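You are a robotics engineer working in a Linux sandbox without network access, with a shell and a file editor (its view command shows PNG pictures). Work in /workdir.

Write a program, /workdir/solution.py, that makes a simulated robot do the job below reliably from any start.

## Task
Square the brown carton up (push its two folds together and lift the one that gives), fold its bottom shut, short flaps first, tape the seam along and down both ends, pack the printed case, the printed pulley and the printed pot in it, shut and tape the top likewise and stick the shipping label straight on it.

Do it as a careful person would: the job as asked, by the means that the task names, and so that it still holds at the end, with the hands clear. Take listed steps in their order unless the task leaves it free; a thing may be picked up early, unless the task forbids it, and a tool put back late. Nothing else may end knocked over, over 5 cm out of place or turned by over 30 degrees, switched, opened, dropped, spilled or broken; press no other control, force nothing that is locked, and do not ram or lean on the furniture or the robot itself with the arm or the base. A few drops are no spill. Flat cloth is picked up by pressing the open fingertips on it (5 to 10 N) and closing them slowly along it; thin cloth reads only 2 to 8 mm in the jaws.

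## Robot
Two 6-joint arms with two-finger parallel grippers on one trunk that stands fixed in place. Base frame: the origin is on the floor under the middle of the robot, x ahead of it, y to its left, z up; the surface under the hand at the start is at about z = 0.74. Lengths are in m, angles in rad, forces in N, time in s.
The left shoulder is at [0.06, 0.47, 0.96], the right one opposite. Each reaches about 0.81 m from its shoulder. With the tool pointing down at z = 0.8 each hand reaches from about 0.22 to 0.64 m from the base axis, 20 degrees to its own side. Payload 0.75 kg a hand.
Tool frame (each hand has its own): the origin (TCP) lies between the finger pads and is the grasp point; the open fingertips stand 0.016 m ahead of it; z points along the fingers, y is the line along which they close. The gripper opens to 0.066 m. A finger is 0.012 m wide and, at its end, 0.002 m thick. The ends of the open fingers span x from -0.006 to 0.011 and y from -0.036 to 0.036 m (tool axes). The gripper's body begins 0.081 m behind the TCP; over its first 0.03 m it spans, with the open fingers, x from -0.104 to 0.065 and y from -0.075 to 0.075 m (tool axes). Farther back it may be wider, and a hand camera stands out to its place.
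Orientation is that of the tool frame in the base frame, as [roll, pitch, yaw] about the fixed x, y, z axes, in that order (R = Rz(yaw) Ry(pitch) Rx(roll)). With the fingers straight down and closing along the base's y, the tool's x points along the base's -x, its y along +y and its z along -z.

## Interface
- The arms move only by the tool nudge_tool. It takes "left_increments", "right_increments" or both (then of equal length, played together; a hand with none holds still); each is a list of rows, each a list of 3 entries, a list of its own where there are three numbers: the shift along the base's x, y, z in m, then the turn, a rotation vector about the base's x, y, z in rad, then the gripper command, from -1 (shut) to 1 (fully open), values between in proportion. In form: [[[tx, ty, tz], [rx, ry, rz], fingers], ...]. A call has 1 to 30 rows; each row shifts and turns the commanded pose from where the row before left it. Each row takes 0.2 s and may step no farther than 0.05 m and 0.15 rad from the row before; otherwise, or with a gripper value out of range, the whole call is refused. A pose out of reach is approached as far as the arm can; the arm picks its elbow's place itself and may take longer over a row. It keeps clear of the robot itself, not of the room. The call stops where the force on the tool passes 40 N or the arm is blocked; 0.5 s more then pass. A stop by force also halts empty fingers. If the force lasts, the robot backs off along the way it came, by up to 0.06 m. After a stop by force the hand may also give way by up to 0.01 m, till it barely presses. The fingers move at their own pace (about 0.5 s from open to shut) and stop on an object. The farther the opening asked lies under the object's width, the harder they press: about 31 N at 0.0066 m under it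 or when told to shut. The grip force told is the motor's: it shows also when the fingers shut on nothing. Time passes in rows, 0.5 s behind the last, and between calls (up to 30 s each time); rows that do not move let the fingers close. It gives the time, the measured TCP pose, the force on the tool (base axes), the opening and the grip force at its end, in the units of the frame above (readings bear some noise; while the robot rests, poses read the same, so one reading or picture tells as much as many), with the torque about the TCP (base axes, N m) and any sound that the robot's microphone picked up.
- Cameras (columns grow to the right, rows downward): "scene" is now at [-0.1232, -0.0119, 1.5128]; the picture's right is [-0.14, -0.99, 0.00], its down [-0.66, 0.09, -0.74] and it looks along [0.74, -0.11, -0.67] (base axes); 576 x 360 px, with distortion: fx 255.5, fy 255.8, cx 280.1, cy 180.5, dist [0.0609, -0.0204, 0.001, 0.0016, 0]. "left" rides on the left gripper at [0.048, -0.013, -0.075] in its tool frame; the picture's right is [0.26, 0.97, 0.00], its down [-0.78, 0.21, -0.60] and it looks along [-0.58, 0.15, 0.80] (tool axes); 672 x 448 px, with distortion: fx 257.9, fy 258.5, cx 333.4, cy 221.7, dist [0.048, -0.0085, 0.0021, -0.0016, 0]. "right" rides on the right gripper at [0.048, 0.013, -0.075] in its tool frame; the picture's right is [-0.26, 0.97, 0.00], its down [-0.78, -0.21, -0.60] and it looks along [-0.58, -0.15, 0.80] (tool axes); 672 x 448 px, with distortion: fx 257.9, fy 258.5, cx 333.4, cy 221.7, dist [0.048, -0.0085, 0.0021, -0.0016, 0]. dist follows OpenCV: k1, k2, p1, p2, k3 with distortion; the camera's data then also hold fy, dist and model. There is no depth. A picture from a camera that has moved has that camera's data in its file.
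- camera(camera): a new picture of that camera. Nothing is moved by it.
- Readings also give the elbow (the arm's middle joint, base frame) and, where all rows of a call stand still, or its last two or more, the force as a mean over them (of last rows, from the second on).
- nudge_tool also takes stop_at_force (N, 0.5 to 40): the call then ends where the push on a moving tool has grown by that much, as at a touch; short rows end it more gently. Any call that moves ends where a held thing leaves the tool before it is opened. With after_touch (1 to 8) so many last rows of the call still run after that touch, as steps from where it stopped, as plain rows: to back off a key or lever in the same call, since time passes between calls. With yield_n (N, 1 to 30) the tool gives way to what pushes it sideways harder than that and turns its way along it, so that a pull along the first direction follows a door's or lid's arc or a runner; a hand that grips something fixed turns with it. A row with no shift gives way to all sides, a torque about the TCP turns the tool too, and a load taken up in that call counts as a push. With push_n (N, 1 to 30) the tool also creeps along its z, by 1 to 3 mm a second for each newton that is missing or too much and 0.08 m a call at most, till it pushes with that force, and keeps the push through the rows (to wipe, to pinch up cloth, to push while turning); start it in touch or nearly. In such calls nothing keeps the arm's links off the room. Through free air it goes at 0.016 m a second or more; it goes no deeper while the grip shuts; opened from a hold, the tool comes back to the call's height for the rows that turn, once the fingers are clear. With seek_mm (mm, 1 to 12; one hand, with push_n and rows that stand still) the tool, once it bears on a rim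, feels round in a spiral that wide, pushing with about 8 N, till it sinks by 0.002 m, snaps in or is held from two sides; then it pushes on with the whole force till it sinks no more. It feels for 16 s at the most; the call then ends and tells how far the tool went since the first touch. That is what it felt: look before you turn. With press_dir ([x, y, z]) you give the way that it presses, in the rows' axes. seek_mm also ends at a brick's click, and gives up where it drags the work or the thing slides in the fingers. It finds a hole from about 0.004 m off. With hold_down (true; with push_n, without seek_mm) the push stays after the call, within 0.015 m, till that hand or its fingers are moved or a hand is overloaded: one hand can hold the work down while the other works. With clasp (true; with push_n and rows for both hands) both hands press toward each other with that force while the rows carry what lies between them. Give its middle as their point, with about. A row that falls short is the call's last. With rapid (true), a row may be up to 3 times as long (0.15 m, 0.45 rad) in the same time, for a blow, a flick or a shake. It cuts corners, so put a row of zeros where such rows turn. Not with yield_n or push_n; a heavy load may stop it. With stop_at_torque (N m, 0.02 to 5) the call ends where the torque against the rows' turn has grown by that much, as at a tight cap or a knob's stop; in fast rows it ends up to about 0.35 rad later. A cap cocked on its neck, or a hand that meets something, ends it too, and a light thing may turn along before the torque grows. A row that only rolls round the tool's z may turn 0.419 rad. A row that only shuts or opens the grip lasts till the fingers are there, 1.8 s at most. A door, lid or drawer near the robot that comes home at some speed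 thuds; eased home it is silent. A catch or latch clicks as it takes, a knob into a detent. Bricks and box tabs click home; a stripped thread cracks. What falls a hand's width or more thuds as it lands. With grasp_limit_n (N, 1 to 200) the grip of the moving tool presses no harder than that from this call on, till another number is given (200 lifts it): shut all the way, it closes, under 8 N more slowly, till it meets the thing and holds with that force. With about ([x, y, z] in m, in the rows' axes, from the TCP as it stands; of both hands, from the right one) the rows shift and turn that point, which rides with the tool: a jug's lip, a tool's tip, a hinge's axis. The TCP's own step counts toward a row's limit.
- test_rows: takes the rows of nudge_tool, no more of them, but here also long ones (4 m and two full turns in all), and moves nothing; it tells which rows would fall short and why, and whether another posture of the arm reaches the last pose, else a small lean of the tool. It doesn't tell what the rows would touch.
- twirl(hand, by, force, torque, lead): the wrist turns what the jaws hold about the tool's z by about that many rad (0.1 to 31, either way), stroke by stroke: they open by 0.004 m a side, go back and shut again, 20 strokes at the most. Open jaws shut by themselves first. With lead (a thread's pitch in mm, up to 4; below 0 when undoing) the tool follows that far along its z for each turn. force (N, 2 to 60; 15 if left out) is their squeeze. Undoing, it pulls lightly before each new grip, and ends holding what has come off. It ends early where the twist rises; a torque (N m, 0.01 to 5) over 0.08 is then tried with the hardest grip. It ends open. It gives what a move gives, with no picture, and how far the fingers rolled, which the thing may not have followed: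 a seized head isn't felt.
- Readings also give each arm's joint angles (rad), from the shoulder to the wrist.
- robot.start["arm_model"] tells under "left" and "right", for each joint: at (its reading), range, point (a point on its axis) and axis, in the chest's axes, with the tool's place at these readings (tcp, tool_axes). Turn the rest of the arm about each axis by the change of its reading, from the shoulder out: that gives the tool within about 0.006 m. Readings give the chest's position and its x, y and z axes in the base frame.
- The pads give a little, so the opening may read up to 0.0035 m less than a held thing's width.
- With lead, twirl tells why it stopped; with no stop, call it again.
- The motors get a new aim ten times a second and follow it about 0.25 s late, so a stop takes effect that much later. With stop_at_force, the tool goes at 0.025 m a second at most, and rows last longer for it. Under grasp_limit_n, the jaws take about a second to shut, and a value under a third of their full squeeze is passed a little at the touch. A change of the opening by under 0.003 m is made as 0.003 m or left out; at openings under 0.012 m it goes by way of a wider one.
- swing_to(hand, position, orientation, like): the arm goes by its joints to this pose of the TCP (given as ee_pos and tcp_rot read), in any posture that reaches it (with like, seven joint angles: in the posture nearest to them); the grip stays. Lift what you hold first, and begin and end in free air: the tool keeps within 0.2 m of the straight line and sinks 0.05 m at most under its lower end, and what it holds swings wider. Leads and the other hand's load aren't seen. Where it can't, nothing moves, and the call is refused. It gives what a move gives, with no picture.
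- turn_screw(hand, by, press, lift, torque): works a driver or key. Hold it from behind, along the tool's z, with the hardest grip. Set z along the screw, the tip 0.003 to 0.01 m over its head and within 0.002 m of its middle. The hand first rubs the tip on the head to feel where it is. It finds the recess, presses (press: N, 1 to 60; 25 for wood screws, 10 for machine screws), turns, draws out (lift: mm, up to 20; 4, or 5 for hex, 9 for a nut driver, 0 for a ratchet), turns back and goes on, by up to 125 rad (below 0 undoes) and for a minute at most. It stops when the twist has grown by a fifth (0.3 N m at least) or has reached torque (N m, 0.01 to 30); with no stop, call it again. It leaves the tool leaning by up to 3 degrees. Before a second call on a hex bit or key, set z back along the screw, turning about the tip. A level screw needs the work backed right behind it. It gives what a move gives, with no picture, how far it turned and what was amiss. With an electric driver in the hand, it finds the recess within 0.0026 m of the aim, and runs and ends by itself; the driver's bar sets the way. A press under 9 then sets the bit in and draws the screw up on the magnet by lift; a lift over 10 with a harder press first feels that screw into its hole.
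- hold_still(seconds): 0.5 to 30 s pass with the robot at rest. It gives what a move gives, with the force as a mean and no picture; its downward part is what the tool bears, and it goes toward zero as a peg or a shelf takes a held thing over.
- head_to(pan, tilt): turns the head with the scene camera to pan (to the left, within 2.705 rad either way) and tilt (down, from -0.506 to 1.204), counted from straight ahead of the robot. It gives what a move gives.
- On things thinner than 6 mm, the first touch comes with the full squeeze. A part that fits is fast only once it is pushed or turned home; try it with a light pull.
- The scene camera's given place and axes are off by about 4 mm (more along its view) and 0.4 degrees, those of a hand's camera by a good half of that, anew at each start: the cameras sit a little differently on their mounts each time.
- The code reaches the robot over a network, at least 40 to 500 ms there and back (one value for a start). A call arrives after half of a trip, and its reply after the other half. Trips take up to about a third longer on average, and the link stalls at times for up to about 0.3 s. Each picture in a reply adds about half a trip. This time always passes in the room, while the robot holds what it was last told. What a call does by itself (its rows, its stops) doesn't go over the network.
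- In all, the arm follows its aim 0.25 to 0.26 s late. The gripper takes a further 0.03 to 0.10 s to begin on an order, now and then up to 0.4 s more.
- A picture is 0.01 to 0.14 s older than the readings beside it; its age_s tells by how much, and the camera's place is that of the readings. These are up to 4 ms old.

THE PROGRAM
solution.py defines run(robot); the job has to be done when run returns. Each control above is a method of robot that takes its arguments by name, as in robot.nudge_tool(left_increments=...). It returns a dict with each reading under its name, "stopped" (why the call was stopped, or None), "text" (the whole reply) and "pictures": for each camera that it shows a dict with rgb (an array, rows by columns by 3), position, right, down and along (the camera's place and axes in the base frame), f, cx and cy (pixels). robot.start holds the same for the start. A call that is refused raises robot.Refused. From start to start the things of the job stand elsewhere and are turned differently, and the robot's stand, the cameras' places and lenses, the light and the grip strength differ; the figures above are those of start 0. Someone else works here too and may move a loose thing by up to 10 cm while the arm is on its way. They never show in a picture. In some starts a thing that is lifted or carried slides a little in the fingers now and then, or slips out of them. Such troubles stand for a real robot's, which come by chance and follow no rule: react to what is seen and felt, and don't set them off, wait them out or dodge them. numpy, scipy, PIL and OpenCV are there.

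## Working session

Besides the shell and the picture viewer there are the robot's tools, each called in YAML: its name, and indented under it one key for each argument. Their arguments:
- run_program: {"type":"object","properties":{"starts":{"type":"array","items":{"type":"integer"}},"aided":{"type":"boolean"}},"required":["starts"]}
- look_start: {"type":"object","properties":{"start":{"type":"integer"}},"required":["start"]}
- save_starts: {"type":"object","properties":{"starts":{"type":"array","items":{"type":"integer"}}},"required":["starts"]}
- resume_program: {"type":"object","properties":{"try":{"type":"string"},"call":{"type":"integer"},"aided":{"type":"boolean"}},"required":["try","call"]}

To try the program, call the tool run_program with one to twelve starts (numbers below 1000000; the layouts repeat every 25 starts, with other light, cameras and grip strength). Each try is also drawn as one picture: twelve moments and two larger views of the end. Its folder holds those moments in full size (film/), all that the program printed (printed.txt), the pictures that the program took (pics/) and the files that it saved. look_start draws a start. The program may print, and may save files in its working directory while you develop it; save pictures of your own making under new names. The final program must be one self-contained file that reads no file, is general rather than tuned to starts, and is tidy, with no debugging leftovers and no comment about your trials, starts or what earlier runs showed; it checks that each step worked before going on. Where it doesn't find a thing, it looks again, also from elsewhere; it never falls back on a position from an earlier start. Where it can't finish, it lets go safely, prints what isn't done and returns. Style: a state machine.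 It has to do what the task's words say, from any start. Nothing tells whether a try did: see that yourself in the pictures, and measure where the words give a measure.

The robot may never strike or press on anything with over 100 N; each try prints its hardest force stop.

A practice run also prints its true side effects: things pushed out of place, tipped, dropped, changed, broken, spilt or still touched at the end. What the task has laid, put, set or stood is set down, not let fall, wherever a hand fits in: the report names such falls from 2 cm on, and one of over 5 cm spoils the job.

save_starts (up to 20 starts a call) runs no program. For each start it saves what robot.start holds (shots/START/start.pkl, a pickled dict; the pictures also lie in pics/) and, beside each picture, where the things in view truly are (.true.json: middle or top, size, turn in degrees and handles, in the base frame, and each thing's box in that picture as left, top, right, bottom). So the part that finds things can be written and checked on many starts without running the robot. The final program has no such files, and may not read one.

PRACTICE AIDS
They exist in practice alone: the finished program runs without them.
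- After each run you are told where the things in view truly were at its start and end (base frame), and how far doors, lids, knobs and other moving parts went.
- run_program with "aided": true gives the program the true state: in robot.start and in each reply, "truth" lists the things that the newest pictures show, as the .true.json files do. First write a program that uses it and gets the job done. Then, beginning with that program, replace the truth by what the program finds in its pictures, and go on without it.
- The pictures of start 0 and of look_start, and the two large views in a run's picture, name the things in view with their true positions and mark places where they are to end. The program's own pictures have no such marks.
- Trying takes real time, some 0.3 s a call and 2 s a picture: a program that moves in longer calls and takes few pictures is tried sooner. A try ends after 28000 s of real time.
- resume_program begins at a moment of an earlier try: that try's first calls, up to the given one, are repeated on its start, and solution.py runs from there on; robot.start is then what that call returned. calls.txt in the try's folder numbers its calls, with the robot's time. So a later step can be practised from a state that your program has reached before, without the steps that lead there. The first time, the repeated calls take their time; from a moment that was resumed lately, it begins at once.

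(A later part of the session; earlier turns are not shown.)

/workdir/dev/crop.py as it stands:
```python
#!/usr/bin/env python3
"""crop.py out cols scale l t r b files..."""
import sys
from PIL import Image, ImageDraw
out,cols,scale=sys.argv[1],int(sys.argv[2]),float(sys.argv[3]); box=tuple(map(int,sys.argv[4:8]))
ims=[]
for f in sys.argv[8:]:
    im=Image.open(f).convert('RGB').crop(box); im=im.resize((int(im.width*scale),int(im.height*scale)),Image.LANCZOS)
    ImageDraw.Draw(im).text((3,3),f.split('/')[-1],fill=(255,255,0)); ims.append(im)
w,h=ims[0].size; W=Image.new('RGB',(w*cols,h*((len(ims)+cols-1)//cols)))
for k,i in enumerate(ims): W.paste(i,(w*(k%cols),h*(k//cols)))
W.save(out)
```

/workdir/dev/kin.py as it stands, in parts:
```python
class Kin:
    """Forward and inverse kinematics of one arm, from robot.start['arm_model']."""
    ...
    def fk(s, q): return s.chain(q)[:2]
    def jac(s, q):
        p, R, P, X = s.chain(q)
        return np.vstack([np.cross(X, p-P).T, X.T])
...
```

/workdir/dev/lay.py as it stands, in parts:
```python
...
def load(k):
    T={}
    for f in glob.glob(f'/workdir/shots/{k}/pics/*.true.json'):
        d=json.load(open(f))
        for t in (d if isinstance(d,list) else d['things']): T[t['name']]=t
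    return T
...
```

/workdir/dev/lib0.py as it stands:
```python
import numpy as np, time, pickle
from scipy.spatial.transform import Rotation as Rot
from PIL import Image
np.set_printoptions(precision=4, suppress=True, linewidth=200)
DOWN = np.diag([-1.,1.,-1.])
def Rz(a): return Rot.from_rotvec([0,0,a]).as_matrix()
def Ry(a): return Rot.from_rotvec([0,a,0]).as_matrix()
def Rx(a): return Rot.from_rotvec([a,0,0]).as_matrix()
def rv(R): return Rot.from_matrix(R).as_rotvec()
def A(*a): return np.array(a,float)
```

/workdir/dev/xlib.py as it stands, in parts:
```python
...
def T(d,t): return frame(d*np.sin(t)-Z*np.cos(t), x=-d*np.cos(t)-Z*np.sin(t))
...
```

run_program:
  starts: [1,2,3]

```text
start 1: the program ran to its end; ended at 127 s after 66 calls; force stops 0; side effects: none; picture: runs/057_start1/film.png
truly, at the start (base frame, m): brown carton middle [0.452, -0.015, 0.742], turned -88.0 degrees; printed case middle [0.542, 0.395, 0.763], turned -153.0 degrees; brown carton inside top [0.407, -0.016, 0.818], turned -88.0 degrees; printed pulley middle [0.576, 0.306, 0.764], turned -159.0 degrees; printed pot middle [0.609, 0.218, 0.769], turned -159.0 degrees; shipping label middle [0.654, -0.294, 0.815], turned -97.0 degrees; brown carton back bottom flap middle [0.368, -0.168, 0.751], turned to 0.0 degrees (shut 90.0, open 0.0); brown carton back wall middle [0.457, -0.165, 0.751], turned to 178.0 degrees (shut 90.0, open 0.0); brown carton front bottom flap middle [0.363, -0.018, 0.742], turned to 0.0 degrees (shut 90.0, open 0.0); brown carton left bottom flap middle [0.366, 0.017, 0.748], turned to 0.0 degrees (shut 90.0, open 0.0); brown carton left wall middle [0.451, 0.02, 0.748], turned to 2.0 degrees (shut 90.0, open 0.0); parts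 board middle [0.576, 0.306, 0.744], turned -159.0 degrees; brown carton back top flap middle [0.546, -0.162, 0.751], turned to 0.0 degrees (shut 90.0, open 0.0); brown carton left top flap middle [0.535, 0.023, 0.748], turned to 0.0 degrees (shut 90.0, open 0.0); brown carton front top flap middle [0.541, -0.012, 0.742], turned to 0.0 degrees (shut 90.0, open 0.0)
truly, at the end (base frame, m): brown carton middle [0.452, -0.015, 0.742], turned -88.0 degrees; printed case middle [0.542, 0.395, 0.763], turned -153.0 degrees; brown carton inside top [0.407, -0.016, 0.818], turned -88.0 degrees; printed pulley middle [0.576, 0.306, 0.764], turned -159.0 degrees; printed pot middle [0.609, 0.218, 0.769], turned -159.0 degrees; shipping label middle [0.654, -0.294, 0.815], turned -97.0 degrees; parts board middle [0.576, 0.306, 0.744], turned -159.0 degrees; brown carton back wall middle [0.457, -0.165, 0.751], turned to 178.0 degrees (shut 90.0, open 0.0); brown carton back top flap middle [0.546, -0.162, 0.751], turned to 0.0 degrees (shut 90.0, open 0.0); brown carton back bottom flap middle [0.368, -0.168, 0.751], turned to 0.0 degrees (shut 90.0, open 0.0); brown carton front top flap middle [0.541, -0.012, 0.742], turned to 0.0 degrees (shut 90.0, open 0.0); brown carton left wall middle [0.451, 0.02, 0.748], turned to 2.0 degrees (shut 90.0, open 0.0); brown carton left top flap middle [0.535, 0.023, 0.748], turned to 0.0 degrees (shut 90.0, open 0.0); brown carton front bottom flap middle [0.363, -0.018, 0.742], turned to 0.0 degrees (shut 90.0, open 0.0); label feeder middle [0.68, -0.297, 0.777], turned -97.0 degrees; brown carton left bottom flap middle [0.366, 0.017, 0.748], turned to 0.0 degrees (shut 90.0, open 0.0)
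truly, parts that move: brown carton back bottom flap turns from 90 (shut) to 0 (open) degrees: 0 at the start, 0 to 0 on the way, 0 at the end; brown carton back wall turns from 90 (shut) to 0 (open) degrees: 178 at the start, 178 to 178 on the way, 178 at the end; brown carton front bottom flap turns from 90 (shut) to 0 (open) degrees: 0 at the start, 0 to 0 on the way, 0 at the end; brown carton left bottom flap turns from 90 (shut) to 0 (open) degrees: 0 at the start, 0 to 0 on the way, 0 at the end; brown carton left wall turns from 90 (shut) to 0 (open) degrees: 2 at the start, 2 to 2 on the way, 2 at the end; brown carton back top flap turns from 90 (shut) to 0 (open) degrees: 0 at the start, 0 to 0 on the way, 0 at the end; brown carton left top flap turns from 90 (shut) to 0 (open) degrees: 0 at the start, 0 to 0 on the way, 0 at the end; brown carton front top flap turns from 90 (shut) to 0 (open) degrees: 0 at the start, 0 to 0 on the way, 0 at the end

start 2: the program ran to its end; ended at 120 s after 66 calls; force stops 0; side effects: none; picture: runs/057_start2/film.png
truly, at the start (base frame, m): brown carton middle [0.49, 0.021, 0.742], turned -107.0 degrees; printed case middle [0.532, 0.338, 0.763], turned -109.0 degrees; brown carton inside top [0.448, 0.034, 0.818], turned -107.0 degrees; printed pulley middle [0.618, 0.297, 0.764], turned -115.0 degrees; printed pot middle [0.704, 0.256, 0.769], turned -115.0 degrees; shipping label middle [0.664, -0.221, 0.815], turned -66.0 degrees; brown carton back bottom flap middle [0.361, -0.096, 0.751], turned to 0.0 degrees (shut 90.0, open 0.0); brown carton back wall middle [0.446, -0.122, 0.751], turned to 178.0 degrees (shut 90.0, open 0.0); brown carton front bottom flap middle [0.405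, 0.047, 0.742], turned to 0.0 degrees (shut 90.0, open 0.0); brown carton left bottom flap middle [0.42, 0.08, 0.748], turned to 0.0 degrees (shut 90.0, open 0.0); brown carton back top flap middle [0.53, -0.149, 0.751], turned to 0.0 degrees (shut 90.0, open 0.0); parts board middle [0.618, 0.297, 0.744], turned -115.0 degrees; brown carton left wall middle [0.501, 0.054, 0.748], turned to 2.0 degrees (shut 90.0, open 0.0); brown carton front top flap middle [0.575, -0.005, 0.742], turned to 0.0 degrees (shut 90.0, open 0.0); brown carton left top flap middle [0.582, 0.029, 0.748], turned to 0.0 degrees (shut 90.0, open 0.0); red tape gun middle [0.465, -0.415, 0.769], turned 0.0 degrees
truly, at the end (base frame, m): brown carton middle [0.49, 0.021, 0.742], turned -107.0 degrees; printed case middle [0.532, 0.338, 0.763], turned -109.0 degrees; brown carton inside top [0.448, 0.034, 0.818], turned -107.0 degrees; printed pulley middle [0.618, 0.297, 0.764], turned -115.0 degrees; printed pot middle [0.704, 0.256, 0.769], turned -115.0 degrees; shipping label middle [0.664, -0.221, 0.815], turned -66.0 degrees; brown carton back bottom flap middle [0.361, -0.096, 0.751], turned to 0.0 degrees (shut 90.0, open 0.0); brown carton back wall middle [0.446, -0.122, 0.751], turned to 178.0 degrees (shut 90.0, open 0.0); brown carton back top flap middle [0.53, -0.149, 0.751], turned to 0.0 degrees (shut 90.0, open 0.0); brown carton front bottom flap middle [0.405, 0.047, 0.742], turned to 0.0 degrees (shut 90.0, open 0.0); parts board middle [0.618, 0.297, 0.744], turned -115.0 degrees; brown carton left bottom flap middle [0.42, 0.08, 0.748], turned to 0.0 degrees (shut 90.0, open 0.0); brown carton left wall middle [0.501, 0.054, 0.748], turned to 2.0 degrees (shut 90.0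, open 0.0); brown carton front top flap middle [0.575, -0.005, 0.742], turned to 0.0 degrees (shut 90.0, open 0.0); red tape gun middle [0.465, -0.415, 0.769], turned 0.0 degrees; brown carton left top flap middle [0.582, 0.029, 0.748], turned to 0.0 degrees (shut 90.0, open 0.0)
truly, parts that move: brown carton back bottom flap turns from 90 (shut) to 0 (open) degrees: 0 at the start, 0 to 0 on the way, 0 at the end; brown carton back wall turns from 90 (shut) to 0 (open) degrees: 178 at the start, 178 to 178 on the way, 178 at the end; brown carton front bottom flap turns from 90 (shut) to 0 (open) degrees: 0 at the start, 0 to 0 on the way, 0 at the end; brown carton left bottom flap turns from 90 (shut) to 0 (open) degrees: 0 at the start, 0 to 0 on the way, 0 at the end; brown carton back top flap turns from 90 (shut) to 0 (open) degrees: 0 at the start, 0 to 0 on the way, 0 at the end; brown carton left wall turns from 90 (shut) to 0 (open) degrees: 2 at the start, 2 to 2 on the way, 2 at the end; brown carton front top flap turns from 90 (shut) to 0 (open) degrees: 0 at the start, 0 to 0 on the way, 0 at the end; brown carton left top flap turns from 90 (shut) to 0 (open) degrees: 0 at the start, 0 to 0 on the way, 0 at the end

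start 3: the program ran to its end; ended at 132 s after 67 calls; force stops 0; side effects: none; picture: runs/057_start3/film.png
truly, at the start (base frame, m): brown carton middle [0.469, 0.002, 0.742], turned -108.0 degrees; printed case middle [0.505, 0.244, 0.763], turned 46.0 degrees; brown carton inside top [0.426, 0.015, 0.818], turned -108.0 degrees; printed pulley middle [0.444, 0.317, 0.764], turned 40.0 degrees; printed pot middle [0.383, 0.389, 0.769], turned 40.0 degrees; shipping label middle [0.625, -0.279, 0.815], turned -83.0 degrees; parts board middle [0.444, 0.317, 0.744], turned 40.0 degrees; brown carton back bottom flap middle [0.338, -0.114, 0.751], turned to 0.0 degrees (shut 90.0, open 0.0); brown carton back wall middle [0.423, -0.141, 0.751], turned to 178.0 degrees (shut 90.0, open 0.0); brown carton left bottom flap middle [0.398, 0.061, 0.748], turned to 0.0 degrees (shut 90.0, open 0.0); brown carton front bottom flap middle [0.384, 0.029, 0.742], turned to 0.0 degrees (shut 90.0, open 0.0); brown carton left wall middle [0.479, 0.035, 0.748], turned to 2.0 degrees (shut 90.0, open 0.0); brown carton back top flap middle [0.507, -0.168, 0.751], turned to 0.0 degrees (shut 90.0, open 0.0); brown carton front top flap middle [0.553, -0.026, 0.742], turned to 0.0 degrees (shut 90.0, open 0.0); brown carton left top flap middle [0.56, 0.009, 0.748], turned to 0.0 degrees (shut 90.0, open 0.0); label feeder middle [0.651, -0.276, 0.777], turned -83.0 degrees
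truly, at the end (base frame, m): brown carton middle [0.469, 0.002, 0.742], turned -108.0 degrees; printed case middle [0.505, 0.244, 0.763], turned 46.0 degrees; brown carton inside top [0.426, 0.015, 0.818], turned -108.0 degrees; printed pulley middle [0.444, 0.317, 0.764], turned 40.0 degrees; printed pot middle [0.383, 0.389, 0.769], turned 40.0 degrees; shipping label middle [0.625, -0.279, 0.815], turned -83.0 degrees; parts board middle [0.444, 0.317, 0.744], turned 40.0 degrees; brown carton back top flap middle [0.507, -0.168, 0.751], turned to 0.0 degrees (shut 90.0, open 0.0); brown carton back wall middle [0.423, -0.141, 0.751], turned to 178.0 degrees (shut 90.0, open 0.0); brown carton back bottom flap middle [0.338, -0.114, 0.751], turned to 0.0 degrees (shut 90.0, open 0.0); brown carton front top flap middle [0.553, -0.026, 0.742], turned to 0.0 degrees (shut 90.0, open 0.0); label feeder middle [0.651, -0.276, 0.777], turned -83.0 degrees; brown carton left top flap middle [0.56, 0.009, 0.748], turned to 0.0 degrees (shut 90.0, open 0.0); brown carton left wall middle [0.479, 0.035, 0.748], turned to 2.0 degrees (shut 90.0, open 0.0); brown carton front bottom flap middle [0.384, 0.029, 0.742], turned to 0.0 degrees (shut 90.0, open 0.0); brown carton left bottom flap middle [0.398, 0.061, 0.748], turned to 0.0 degrees (shut 90.0, open 0.0)
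truly, parts that move: brown carton back bottom flap turns from 90 (shut) to 0 (open) degrees: 0 at the start, 0 to 0 on the way, 0 at the end; brown carton back wall turns from 90 (shut) to 0 (open) degrees: 178 at the start, 178 to 178 on the way, 178 at the end; brown carton left bottom flap turns from 90 (shut) to 0 (open) degrees: 0 at the start, 0 to 0 on the way, 0 at the end; brown carton front bottom flap turns from 90 (shut) to 0 (open) degrees: 0 at the start, 0 to 0 on the way, 0 at the end; brown carton left wall turns from 90 (shut) to 0 (open) degrees: 2 at the start, 2 to 2 on the way, 2 at the end; brown carton back top flap turns from 90 (shut) to 0 (open) degrees: 0 at the start, 0 to 0 on the way, 0 at the end; brown carton front top flap turns from 90 (shut) to 0 (open) degrees: 0 at the start, 0 to 0 on the way, 0 at the end; brown carton left top flap turns from 90 (shut) to 0 (open) degrees: 0 at the start, 0 to 0 on the way, 0 at the end
```

```bash
cd /workdir; cat > dev/an5.py <<'EOF'
exec(open('/workdir/dev/xlib.py').read())
np.set_printoptions(precision=3,suppress=True,linewidth=200)
for run in ('057_start1','057_start2','057_start3'):
    L,model=pickle.load(open(f'/workdir/runs/{run}/sysid.pkl','rb'))
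    for h in H:
        K=Kin(model[h],A(0,0,0.96)); D=[l for l in L if l['h']==h]
        E=[];S=[];Tq=[];fe=[];G=[]
        for l in D:
            p,R=K.fk(l['qm']); fe.append(np.r_[p-l['p'][0],rv(R@l['p'][1].T)])
            E.append(l['qm']-l['q1']); S.append(np.sign(l['q1']-l['q0'])*(np.abs(l['q1']-l['q0'])>0.07)); J=K.jac(l['qm']); Tq.append(J.T@np.r_[l['F'],l['M']]); G.append(J[2])
        E,S,Tq,G=map(np.array,(E,S,Tq,G)); print(run,h,'fk err',np.abs(fe).max(0))
        for j in range(6):
            m=S[:,j]!=0; M=np.c_[S[m,j],np.ones(m.sum()),G[m,j]]
            c=np.linalg.lstsq(M,E[m,j],rcond=None)[0]; r=E[m,j]-M@c
            M2=np.c_[E[:,j],np.ones(len(E)),G[:,j]]; k=np.linalg.lstsq(M2,Tq[:,j],rcond=None)[0]
            print(f'  j{j+1} dead,off,grav={c*1e3} mrad res={r.std()*1e3:.1f}   tau/err,off,grav={k} res={(Tq[:,j]-M2@k).std():.2f} tau|{np.abs(Tq[m,j]).mean():.2f}')
EOF
OMP_NUM_THREADS=1 python3 dev/an5.py
```

```text
057_start1 left fk err [0.    0.001 0.001 0.003 0.003 0.002]
  j1 dead,off,grav=[-3.751 -2.773  0.   ] mrad res=6.4   tau/err,off,grav=[17.407  0.104  0.   ] res=0.51 tau|0.35
  j2 dead,off,grav=[-18.     -2.682 -33.811] mrad res=8.0   tau/err,off,grav=[36.728 -0.131 -0.111] res=1.09 tau|1.09
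  j3 dead,off,grav=[ -8.819 -17.836 -24.283] mrad res=13.6   tau/err,off,grav=[76.655 -0.706 -3.362] res=2.06 tau|2.40
  j4 dead,off,grav=[ -4.99   12.665 -44.777] mrad res=17.3   tau/err,off,grav=[-0.95  -0.024 -0.343] res=0.26 tau|0.19
  j5 dead,off,grav=[-4.955  9.451 17.774] mrad res=13.0   tau/err,off,grav=[-10.312  -0.405  -4.65 ] res=1.35 tau|1.19
  j6 dead,off,grav=[     -2.352      -7.9   -145059.455] mrad res=16.8   tau/err,off,grav=[  -0.232   -0.005 -129.167] res=0.04 tau|0.04
057_start1 right fk err [0.001 0.001 0.001 0.003 0.003 0.003]
  j1 dead,off,grav=[-3.849 -8.031  0.   ] mrad res=4.5   tau/err,off,grav=[-3.293 -0.095  0.   ] res=0.74 tau|0.57
  j2 dead,off,grav=[-17.945 -19.92  -69.299] mrad res=9.6   tau/err,off,grav=[34.217 -0.321 -0.41 ] res=1.16 tau|1.13
  j3 dead,off,grav=[-6.975 13.398 75.236] mrad res=18.7   tau/err,off,grav=[36.396 -2.033 -6.646] res=2.32 tau|2.46
  j4 dead,off,grav=[ -4.709  27.173 -79.456] mrad res=24.7   tau/err,off,grav=[-0.581  0.001 -0.699] res=0.33 tau|0.27
  j5 dead,off,grav=[ -4.258  15.543 -21.479] mrad res=19.9   tau/err,off,grav=[ 2.486 -0.271 -1.581] res=1.60 tau|1.34
  j6 dead,off,grav=[     -3.716     -17.585 -957979.644] mrad res=22.1   tau/err,off,grav=[   0.032    0.004 -154.184] res=0.04 tau|0.03
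057_start2 left fk err [0.001 0.001 0.001 0.003 0.003 0.002]
  j1 dead,off,grav=[-2.913 -2.703  0.   ] mrad res=7.1   tau/err,off,grav=[9.459 0.115 0.   ] res=0.47 tau|0.33
  j2 dead,off,grav=[-15.609  -3.247 -26.501] mrad res=7.7   tau/err,off,grav=[41.957 -0.29  -0.751] res=1.04 tau|1.02
  j3 dead,off,grav=[ -7.051 -26.917 -45.667] mrad res=13.5   tau/err,off,grav=[59.231 -0.013 -1.921] res=2.03 tau|2.22
  j4 dead,off,grav=[ -2.906  11.865 -47.626] mrad res=15.8   tau/err,off,grav=[-1.057  0.036 -0.339] res=0.27 tau|0.21
  j5 dead,off,grav=[-6.135  9.54  34.918] mrad res=12.3   tau/err,off,grav=[ 1.301 -0.236 -3.34 ] res=1.22 tau|1.05
  j6 dead,off,grav=[     -1.305      -4.125 -807465.92 ] mrad res=11.7   tau/err,off,grav=[  0.411   0.001 -60.79 ] res=0.03 tau|0.03
057_start2 right fk err [0.001 0.001 0.001 0.002 0.003 0.003]
  j1 dead,off,grav=[-3.755 -5.11   0.   ] mrad res=4.6   tau/err,off,grav=[14.194 -0.016  0.   ] res=0.89 tau|0.63
  j2 dead,off,grav=[-19.427  -6.544 -42.86 ] mrad res=10.9   tau/err,off,grav=[34.534 -1.115 -2.073] res=1.31 tau|1.28
  j3 dead,off,grav=[-5.673 -6.413 42.036] mrad res=22.9   tau/err,off,grav=[25.075  0.048 -1.881] res=2.50 tau|2.56
  j4 dead,off,grav=[  -4.174   13.774 -114.357] mrad res=17.9   tau/err,off,grav=[ 2.216 -0.015 -0.861] res=0.37 tau|0.32
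  j5 dead,off,grav=[-5.08  19.243 24.258] mrad res=22.5   tau/err,off,grav=[1.271 0.092 0.879] res=1.74 tau|1.49
  j6 dead,off,grav=[     -5.719     -17.207 -403198.476] mrad res=13.5   tau/err,off,grav=[  0.625   0.009 327.89 ] res=0.04 tau|0.03
057_start3 left fk err [0.001 0.001 0.001 0.002 0.003 0.003]
  j1 dead,off,grav=[-3.77  -5.252  0.   ] mrad res=7.8   tau/err,off,grav=[8.065 0.159 0.   ] res=0.51 tau|0.39
  j2 dead,off,grav=[-16.403   2.52  -17.369] mrad res=8.1   tau/err,off,grav=[40.39  -0.274 -0.414] res=1.12 tau|1.16
  j3 dead,off,grav=[-9.151 -8.623 -6.627] mrad res=14.6   tau/err,off,grav=[58.744 -1.421 -4.69 ] res=2.23 tau|2.45
  j4 dead,off,grav=[ -3.551  15.644 -52.72 ] mrad res=21.6   tau/err,off,grav=[ 0.474 -0.006  0.324] res=0.28 tau|0.20
  j5 dead,off,grav=[ -3.177   3.811 -45.228] mrad res=13.3   tau/err,off,grav=[-6.689 -0.355 -3.937] res=1.37 tau|1.18
  j6 dead,off,grav=[      0.898     -16.378 -279528.501] mrad res=18.4   tau/err,off,grav=[ -0.11    0.001 -70.706] res=0.04 tau|0.03
057_start3 right fk err [0.001 0.001 0.001 0.003 0.003 0.003]
  j1 dead,off,grav=[-4.072 -9.148  0.   ] mrad res=5.3   tau/err,off,grav=[ 5.083 -0.049  0.   ] res=0.83 tau|0.58
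  j2 dead,off,grav=[-18.888 -20.749 -74.403] mrad res=9.7   tau/err,off,grav=[42.798  0.02   0.823] res=1.40 tau|1.40
  j3 dead,off,grav=[-5.241 10.038 88.458] mrad res=20.5   tau/err,off,grav=[29.411 -0.922 -3.973] res=2.71 tau|2.73
  j4 dead,off,grav=[ -4.786  32.441 -88.862] mrad res=27.3   tau/err,off,grav=[-0.727  0.027 -1.322] res=0.35 tau|0.30
  j5 dead,off,grav=[ -3.558  22.323 -22.797] mrad res=20.3   tau/err,off,grav=[ 7.542 -0.319  0.254] res=1.76 tau|1.47
  j6 dead,off,grav=[      -6.517      -33.465 -2199344.577] mrad res=20.6   tau/err,off,grav=[   0.424    0.018 1385.484] res=0.04 tau|0.04
```

```bash
cd /workdir; cat > dev/an5.py <<'EOF'
exec(open('/workdir/dev/xlib.py').read())
from scipy.optimize import least_squares
np.set_printoptions(precision=3,suppress=True,linewidth=200)
for run in ('057_start1','057_start2','057_start3')[:2]:
    L,model=pickle.load(open(f'/workdir/runs/{run}/sysid.pkl','rb'))
    for h in H:
        K=Kin(model[h],A(0,0,0.96)); D=[l for l in L if l['h']==h]
        J=np.array([K.jac(l['qm']) for l in D]); Ji=np.linalg.inv(J)
        E=np.array([l['qm']-l['q1'] for l in D]); S=np.array([np.sign(l['q1']-l['q0'])*(np.abs(l['q1']-l['q0'])>0.07) for l in D])
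        Rt=np.array([l['cmd'][1]@D[0]['cmd'][1].T for l in D])
        def f(x):
            d=np.c_[np.tile(x[:3],(len(D),1)),Rt@x[3:6]]
            r=E-np.einsum('nij,nj->ni',Ji,d)+S*x[6:12]-x[12:18]*J[:,2]-x[18:24]
            return np.r_[(r*(S!=0)).ravel(),x[12:24]*0.02]
        s=least_squares(f,np.zeros(24)); x=s.x; r=s.fun[:-12].reshape(-1,6)
        print(run,h,'delta',x[:6]*1e3,'dead',x[6:12]*1e3,'\n   grav',x[12:18]*1e3,'off',x[18:]*1e3,'res',r.std(0)*1e3)
        if run=='057_start1' and h=='left':
            for i in range(14): print(S[i].astype(int),(E[i]*1e3).round(0),(r[i]*1e3).round(0),np.round(D[i]['F']),np.round(D[i]['M'],2),(J[i].T@np.r_[D[i]['F'],D[i]['M']]).round(2))
EOF
OMP_NUM_THREADS=1 python3 dev/an5.py
```

```text
057_start1 left delta [ -0.481  -0.035   7.641   6.696 -20.713 -10.308] dead [ 3.604 17.104  8.883  4.317  5.42   4.148] 
   grav [ -0.    -41.827  17.526 -51.392 -11.24    0.923] off [ 1.333  1.905 11.255 -0.72  -0.106 13.589] res [1.797 3.886 4.209 2.66  3.624 3.392]
[-1 -1  1  0 -1  0] [ 4. 20. -7. -3.  3. -3.] [-4.  1.  2.  0. -4. -0.] [ 9. -1.  3.] [ 0.12  0.23 -0.06] [-0.07 -0.11 -2.89 -0.13 -1.66 -0.08]
[ 1 -1 -1 -1 -1  1] [ 1. 24.  0. -2.  8.  2.] [-1. -1. -6.  4.  2. -3.] [ 2. -0. -4.] [0.03 0.29 0.05] [-0.21  2.18  1.49 -0.    0.35  0.05]
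[ 0  0  1  1  1 -1] [  3.  11. -10.  -8.  -0.   7.] [-0.  0.  0.  3.  2. -5.] [ 8. -3.  1.] [ 0.01 -0.26  0.03] [ 0.34  0.01 -2.53  0.23 -1.87 -0.02]
[-1  1 -1 -1 -1  1] [  8. -14.  12.  -2.   6.   2.] [-0.  1.  4.  2. -1. -1.] [-7.  0. -3.] [-0.03  0.27 -0.03] [0.37 0.81 3.07 0.2  1.86 0.01]
[-1  1 -1  1  1  1] [  9. -16.  12. -13.  -4.   6.] [-0. -1.  3.  2. -0. -0.] [-8.  0. -4.] [ 0.09 -0.29  0.02] [ 0.17  0.74  3.   -0.15  1.45 -0.04]
[ 0  0  0  0 -1 -1] [  4. -11.   7.  -6.   8.   5.] [ 0. -0.  0.  0.  3. -7.] [-8. -1. -4.] [0.08 0.27 0.  ] [ 0.65  1.16  3.52  0.07  2.07 -0.01]
[ 1 -1  1 -1  1  1] [-1. 15. -4.  2. -4.  4.] [-2. -4.  5.  6. -0.  1.] [ 9. -1.  1.] [-0.12 -0.26  0.03] [-0.2   0.09 -2.76  0.03 -2.06  0.06]
[ 1  0  0 -1  1 -1] [-10.  24. -20.  35.  12. -31.] [ 0.  0.  0. -1.  0.  1.] [ 3.  0. -4.] [-0.17 -0.16 -0.15] [ 0.13  1.5   0.78  0.54 -0.67  0.06]
[-1 -1  1 -1 -1 -1] [ -7.  24. -34.  39.  19. -38.] [-4. -6.  4. -1. -4. -2.] [ 8. -3.  3.] [-0.06  0.15  0.2 ] [ 1.5   0.48 -2.1  -0.3  -1.47  0.03]
[ 0  0 -1  0  0  0] [ -7.  24. -28.  37.  17. -40.] [-0.  0. -3.  0. -0.  0.] [-1.  2. -6.] [-0.07 -0.15 -0.2 ] [-0.42  1.52  2.14  0.82  0.35  0.02]
[1 1 1 1 1 1] [ -8.   7. -43.  29.  17. -36.] [ 3. 11. -6.  1.  5.  5.] [1. 0. 3.] [ 0.05 -0.22 -0.18] [ 0.08 -1.1  -1.28 -0.64 -0.39  0.01]
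[ 1 -1  1  1 -1  1] [-13.  26. -36.  31.  22. -48.] [-1. -2. -1.  2. -0. -6.] [ 7. -3.  4.] [0.17 0.16 0.12] [ 1.13  0.03 -2.42 -0.61 -1.38 -0.07]
[ 0  1 -1  0  1  0] [ -9.  -7.  -9.  29.   7. -32.] [-0. -2.  8.  0. -5.  0.] [-6.  4. -4.] [-0.11 -0.12 -0.18] [-1.15  0.06  2.18  0.47  1.19 -0.02]
[-1 -1  1 -1 -1 -1] [ -1.  28. -40.  37.  28. -36.] [ 2. -2. -4.  1.  5. -4.] [ 8. -4.  4.] [-0.03  0.19  0.22] [ 1.42  0.23 -2.5  -0.45 -1.54  0.03]
057_start1 right delta [ -0.018  -0.239   9.894   3.883 -12.219  25.814] dead [ 3.058 17.801  8.707  3.313  5.732  3.142] 
   grav [  0.    -39.682  -4.593 -37.911 -21.423  -3.51 ] off [ 0.289 -0.867  9.603 -0.139 -3.804 17.383] res [1.883 4.676 5.282 3.485 3.455 4.492]
057_start2 left delta [ -0.139  -0.932   6.973   5.905 -21.14    9.7  ] dead [ 2.932 14.591  7.087  3.614  6.27   3.581] 
   grav [ -0.    -24.294 -12.532 -40.835 -27.189   0.616] off [-0.308  6.268 -3.874 -1.096  3.072 -7.11 ] res [2.928 3.85  5.052 2.974 4.2   4.53 ]
057_start2 right delta [ 1.211  0.027 10.424 -9.755 -8.985 45.067] dead [ 3.445 19.094  8.192  3.964  5.573  4.52 ] 
   grav [  0.    -12.352 -42.264 -27.649  -2.853  -0.136] off [ 0.473 10.219 -2.541  1.421  0.366 39.556] res [3.103 5.418 8.282 2.959 4.386 4.394]
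```

```bash
cd /workdir; ls shots/0 shots/0/pics; python3 dev/crop.py /tmp/m.png 5 0.95 90 60 490 290 $(for i in $(seq 0 24); do ls shots/$i/pics/*scene.png; done)
```

```text
shots/0:
pics
start.pkl

shots/0/pics:
000_left.json
000_left.png
000_left.true.json
000_right.json
000_right.png
000_right.true.json
000_scene.json
000_scene.png
000_scene.true.json
```

View /tmp/m.png

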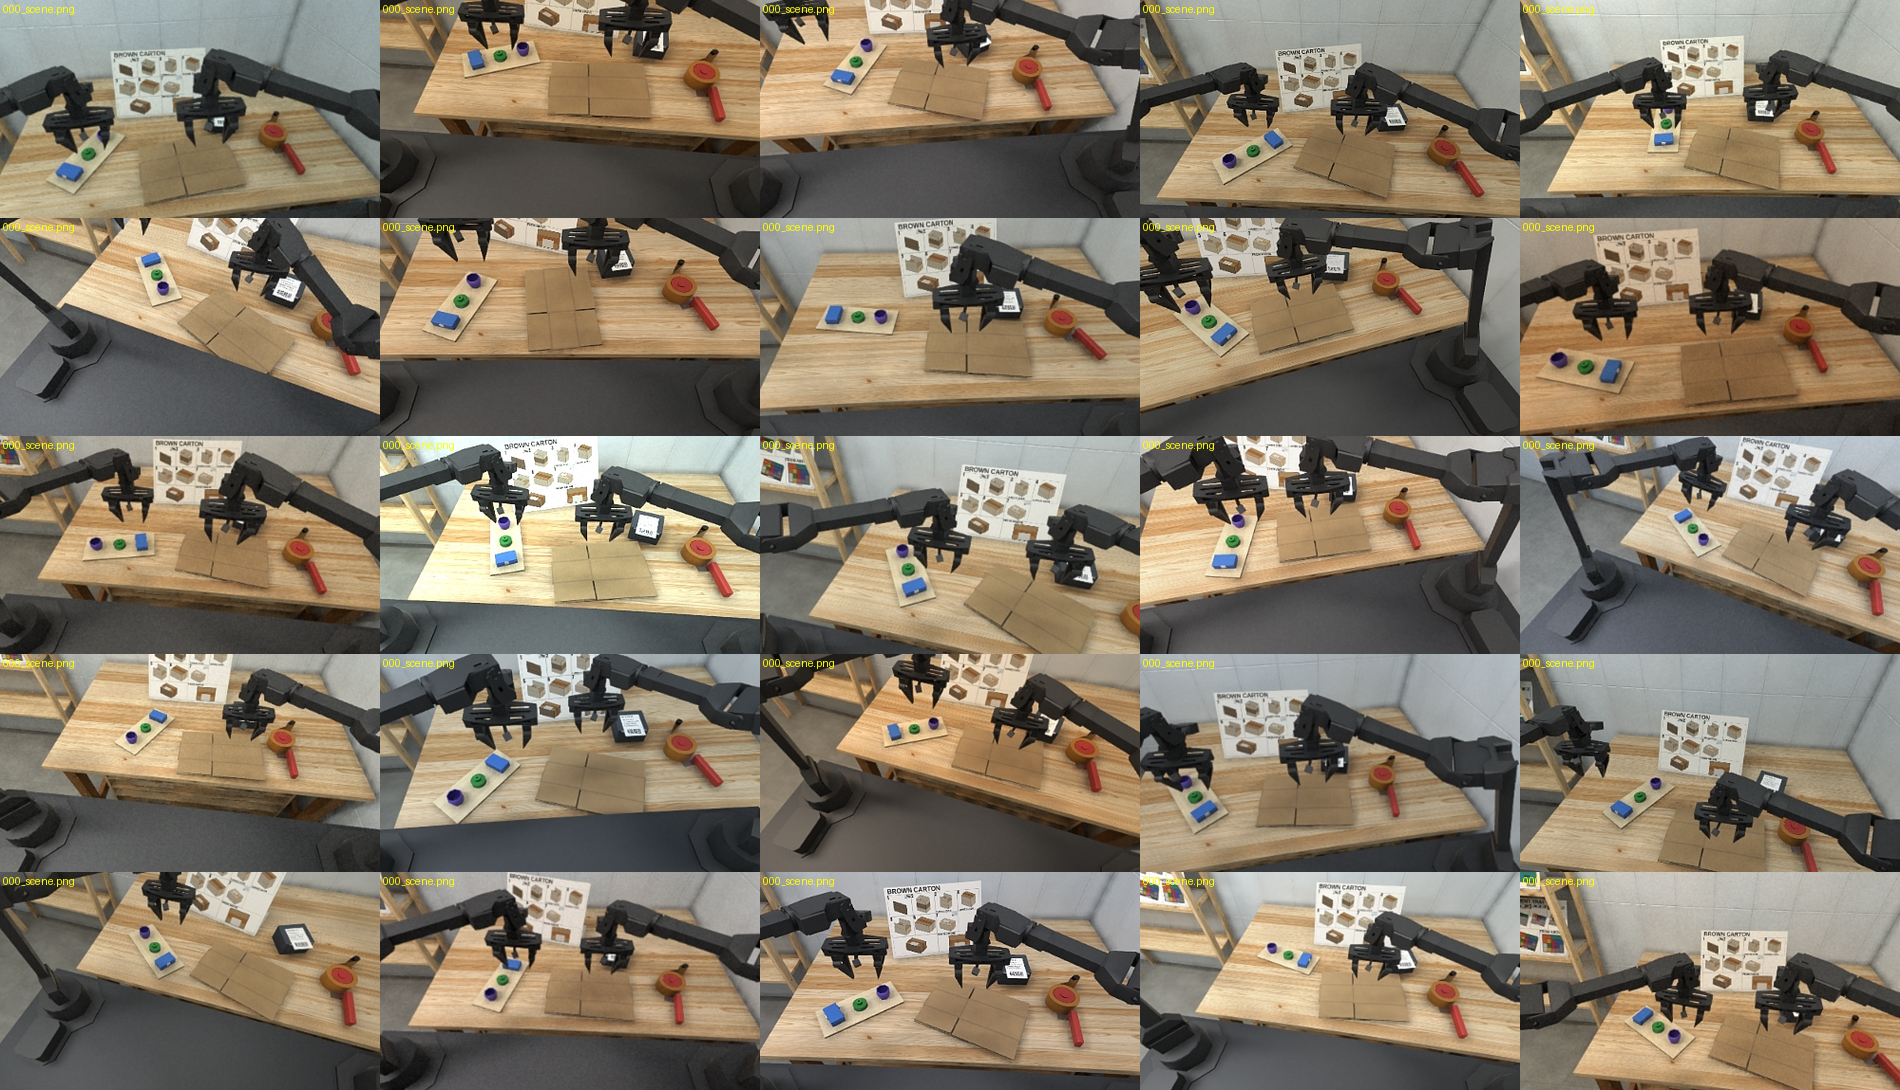

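```bash
cd /workdir; cat dev/lay.py | head -50; cat dev/geo.py; cat dev/vis0.py; cat shots/3/pics/000_scene.true.json | head -c 2500
```

```text
import json,glob,numpy as np,cv2
def load(k):
    T={}
    for f in glob.glob(f'/workdir/shots/{k}/pics/*.true.json'):
        d=json.load(open(f))
        for t in (d if isinstance(d,list) else d['things']): T[t['name']]=t
    return T
if __name__=='__main__':
    S=300; W=np.full((5*225,5*400,3),255,np.uint8)
    for k in range(25):
        T=load(k); ox,oy=(k%5)*400+200,(k//5)*225+270
        def px(p): return (int(ox-p[1]*S),int(oy-p[0]*S))
        def box(c,s,yaw,col):
            a=np.radians(yaw); u=np.array([np.cos(a),np.sin(a)]); v=np.array([-u[1],u[0]])
            P=[np.array(c[:2])+i*u*s[0]/2+j*v*s[1]/2 for i,j in((1,1),(1,-1),(-1,-1),(-1,1))]
            cv2.polylines(W,[np.array([px(p) for p in P])],True,col,1); return u
        cv2.line(W,px((0.175,0.6)),px((0.175,-0.6)),(0,0,0)); cv2.line(W,px((0.175,0)),px((0.85,0)),(220,220,220))
        for x in (0.3,0.5,0.7): cv2.line(W,px((x,0.6)),px((x,-0.6)),(220,220,220))
        cv2.putText(W,str(k),(ox-190,oy-240),0,0.6,(0,0,0))
        for n,t in T.items():
            if n=='brown carton':
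                u=box(t['centre'],t['size'],t['yaw'],(0,100,160)); box(np.array(t['centre'][:2])+0.075*u,(0.37,0.252),t['yaw'],(0,100,160))
            elif 'carton' not in n and 'size' in t and 'centre' in t:
                box(t['centre'],t['size'],t['yaw'],(0,0,255) if 'gun' in n else (255,0,0))
        print(k,[n for n in T if 'carton' not in n and 'printed' not in n and n not in('parts board','shipping label','label feeder')],end=';')
    cv2.imwrite('/tmp/a.png',W)
def gridbox(x,y,z,step=0.008):
    ax=[np.linspace(a,b_,max(2,int(abs(b_-a)/step)+2)) for a,b_ in (x,y,z)]
    G=np.stack(np.meshgrid(*ax,indexing='ij'),-1); m=np.ones(G.shape[:3],bool); m[1:-1,1:-1,1:-1]=False
    return G[m]
def gripper(half):
    P={}
    for n,s in (('f+',1),('f-',-1)):
        L=[]
        for z in np.arange(0.016,-0.082,-0.006):
            f=min(1,(0.016-z)/0.076)
            L+=[(x,s*(half+y),z) for x in np.linspace(-0.001-0.016*f,0.009+0.023*f,4) for y in (0,0.002+0.02*f)]
        L=np.array(L); P[n]=L[L[:,2]<-0.012]; P['t'+n[1]]=L[L[:,2]>=-0.012]
    P['rail']=gridbox((-0.02,0.022),(-0.075,0.075),(-0.125,-0.081))
    P['cam']=gridbox((0.03,0.065),(-0.022,0.022),(-0.09,-0.067))
    P['block']=np.vstack([gridbox((-0.104,-0.06),(-0.024,0.024),(-0.14,-0.105)),gridbox((-0.06,-0.02),(-0.015,0.015),(-0.16,-0.125))])
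    P['wrist']=gridbox((-0.03,0.03),(-0.03,0.03),(-0.23,-0.125))
    return P
def panels(c,Rc,bot=(0,0,0,0),top=(0,0,0,0)):
    """square carton; flap angles left,right,front,back in degrees -> name:(centre,R,half)"""
    u,v,w=Rc.T; B={}; t=0.00175
    for i,(n,out,along,d,hl,hv) in enumerate((('L',-u,w,0.11,0.075,0.0465),('R',u,w,0.11,0.075,0.0465),('F',-w,u,0.075,0.11,0.0505),('K',w,u,0.075,0.11,0.0505))):
        B[n+'W']=(c+out*(d+t),np.column_stack([along,v,out]),A(hl,hv,t))
        for e,sg,an in (('B',-1,bot),('T',1,top)):
            a=rad(an[i]); f=sg*v*np.cos(a)-out*np.sin(a); o=out*np.cos(a)+sg*v*np.sin(a)
            B[n+e+'F']=(c+out*d+sg*hv*v+0.03775*f+t*o,np.column_stack([along,f,o]),A(hl-0.003,0.03775,t))
    B['table']=(A(0.6,0,0.69),np.eye(3),A(0.4,1,0.05)); B['plat']=(A(-0.2,0,0.633),np.eye(3),A(0.375,0.7,0.2))
    return B
def sdist(P,box):
    c,R,h=box; q=np.abs((P-c)@R)-h
    return (np.linalg.norm(np.maximum(q,0),axis=1)+np.minimum(q.max(1),0)).min()
def clear(pose,half,B,lim=0.012,extra=None):
    p,R=pose; o=[]; G=gripper(half)
    if extra: G.update(extra)
    for n,P in G.items():
        W=P@R.T+p
        for k,bx in B.items():
            d=sdist(W,bx)
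            if d<lim: o.append(f'{n}|{k}:{1e3*d:.0f}')
    return ' '.join(o)
class Fake:
    def __init__(s,k=1):
        m=pickle.load(open(f'/workdir/shots/{k}/start.pkl','rb'))['arm_model']; s.K={h:Kin(m[h],A(0,0,0.96)) for h in H}
    def q(s,h): return A(0.7,0.2,1.6,0,1.2,0.5)
import cv2
class Cam:
    def __init__(s,p):
        s.rgb=p['rgb']; s.p=np.array(p['position'],float)
        s.R=Rot.from_matrix(np.column_stack([p['right'],p['down'],p['along']])).as_matrix()
        s.Kmat=np.array([[p['f'],0,p['cx']],[0,p.get('fy',p['f']),p['cy']],[0,0,1.]]); s.dist=np.array(p.get('dist',np.zeros(5)),float)
        s.h,s.w=s.rgb.shape[:2]
        s.img=cv2.undistort(s.rgb,s.Kmat,s.dist)
    def proj(s,P,R=None,p=None):
        c=(np.asarray(P)-(s.p if p is None else p))@(s.R if R is None else R)
        return c[...,:2]/np.maximum(c[...,2:],1e-3)*[s.Kmat[0,0],s.Kmat[1,1]]+s.Kmat[:2,2]
    def ray(s,uv):
        d=(np.asarray(uv,float)-s.Kmat[:2,2])/[s.Kmat[0,0],s.Kmat[1,1]]
        return np.concatenate([d,np.ones(d.shape[:-1]+(1,))],-1)@s.R.T
    def onz(s,uv,z):
        d=s.ray(uv); return s.p+d*((z-s.p[2])/d[...,2:])
def ortho(cam,z,x0=0.2,x1=0.8,y0=-0.6,y1=0.6,res=0.001):
    xs=np.arange(x1,x0,-res); ys=np.arange(y1,y0,-res)
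    P=np.stack(np.broadcast_arrays(xs[:,None],ys[None,:],z),-1)
    uv=cam.proj(P).astype(np.float32)
    return cv2.remap(cam.img,uv[...,0],uv[...,1],cv2.INTER_CUBIC)
{"time_s": 0.0, "things": [{"name": "brown carton", "centre": [0.469, 0.002, 0.742], "size": [0.22, 0.101, 0.004], "yaw": -108.0, "tilt": 0, "foot_top_z": [0.74, 0.743]}, {"name": "printed case", "centre": [0.505, 0.244, 0.763], "size": [0.081, 0.053, 0.028], "yaw": 46.0, "tilt": 0, "foot_top_z": [0.749, 0.777], "box": [220, 197, 241, 218]}, {"name": "brown carton inside", "top": [0.426, 0.015, 0.818], "size": [0.208, 0.138], "yaw": -108.0}, {"name": "printed pulley", "centre": [0.444, 0.317, 0.764], "size": [0.052, 0.052, 0.03], "yaw": 40.0, "tilt": 0, "foot_top_z": [0.749, 0.779], "box": [202, 212, 216, 226]}, {"name": "printed pot", "centre": [0.383, 0.389, 0.769], "size": [0.054, 0.053, 0.04], "yaw": 40.0, "tilt": 0, "foot_top_z": [0.749, 0.789], "box": [177, 221, 191, 238]}, {"name": "shipping label", "centre": [0.625, -0.279, 0.815], "size": [0.076, 0.114, 0.0], "yaw": -83.0, "tilt": 0, "foot_top_z": [0.814, 0.816], "box": [348, 173, 370, 193]}, {"name": "parts board", "centre": [0.444, 0.317, 0.744], "size": [0.13, 0.3, 0.009], "yaw": 40.0, "tilt": 0, "foot_top_z": [0.74, 0.749], "box": [166, 195, 251, 256]}, {"name": "brown carton back bottom flap", "centre": [0.338, -0.114, 0.751], "handles": [[0.299, -0.139, 0.751]], "moves": "turns", "axis": [-0.31, -0.95, 0.0], "pivot": [0.375, -0.126, 0.751], "now": 0.0, "shut_open": [90.0, 0.0], "box": [289, 232, 353, 269]}, {"name": "brown carton back wall", "centre": [0.423, -0.141, 0.751], "moves": "turns", "axis": [-0.95, 0.31, 0.0], "pivot": [0.389, -0.246, 0.749], "now": 178.0, "shut_open": [90.0, 0.0], "box": [294, 212, 357, 251]}, {"name": "brown carton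 left bottom flap", "centre": [0.398, 0.061, 0.748], "handles": [[0.363, 0.047, 0.749]], "moves": "turns", "axis": [-0.3, -0.95, 0.03], "pivot": [0.435, 0.049, 0.748], "now": 0.0, "shut_open": [90.0, 0.0], "box": [251, 220, 294, 247]}, {"name": "brown carton front bottom flap", "centre": [0.384, 0.029, 0.742], "handles": [[0.367, 0.072, 0.742]], "moves": "turns", "axis": [0.31, 0.95, 0.0], "pivot": [0.42, 0.017, 0.742], "now": 0.0, "shut_open": [90.0, 0.0], "box": [251, 232, 306, 256]}, {"name": "brown carton left wall", "centre": [0.479, 0.035, 0.748], "moves": "turns", "axis": [-0.95, 0.31, 0.0], "pivot": [0.456, -0.036, 0.749], "now": 2.0, "shut_open": [90.0, 0.0], "box": [259, 204, 302, 231]}, {"name": "brown carton back top flap", "centre": [0.507, -0.168, 0.751], "handles": [[0.536, -0.177, 0.751]], "moves": "turns", "axis": [0.31, 0.95, 0.0], "pi
```

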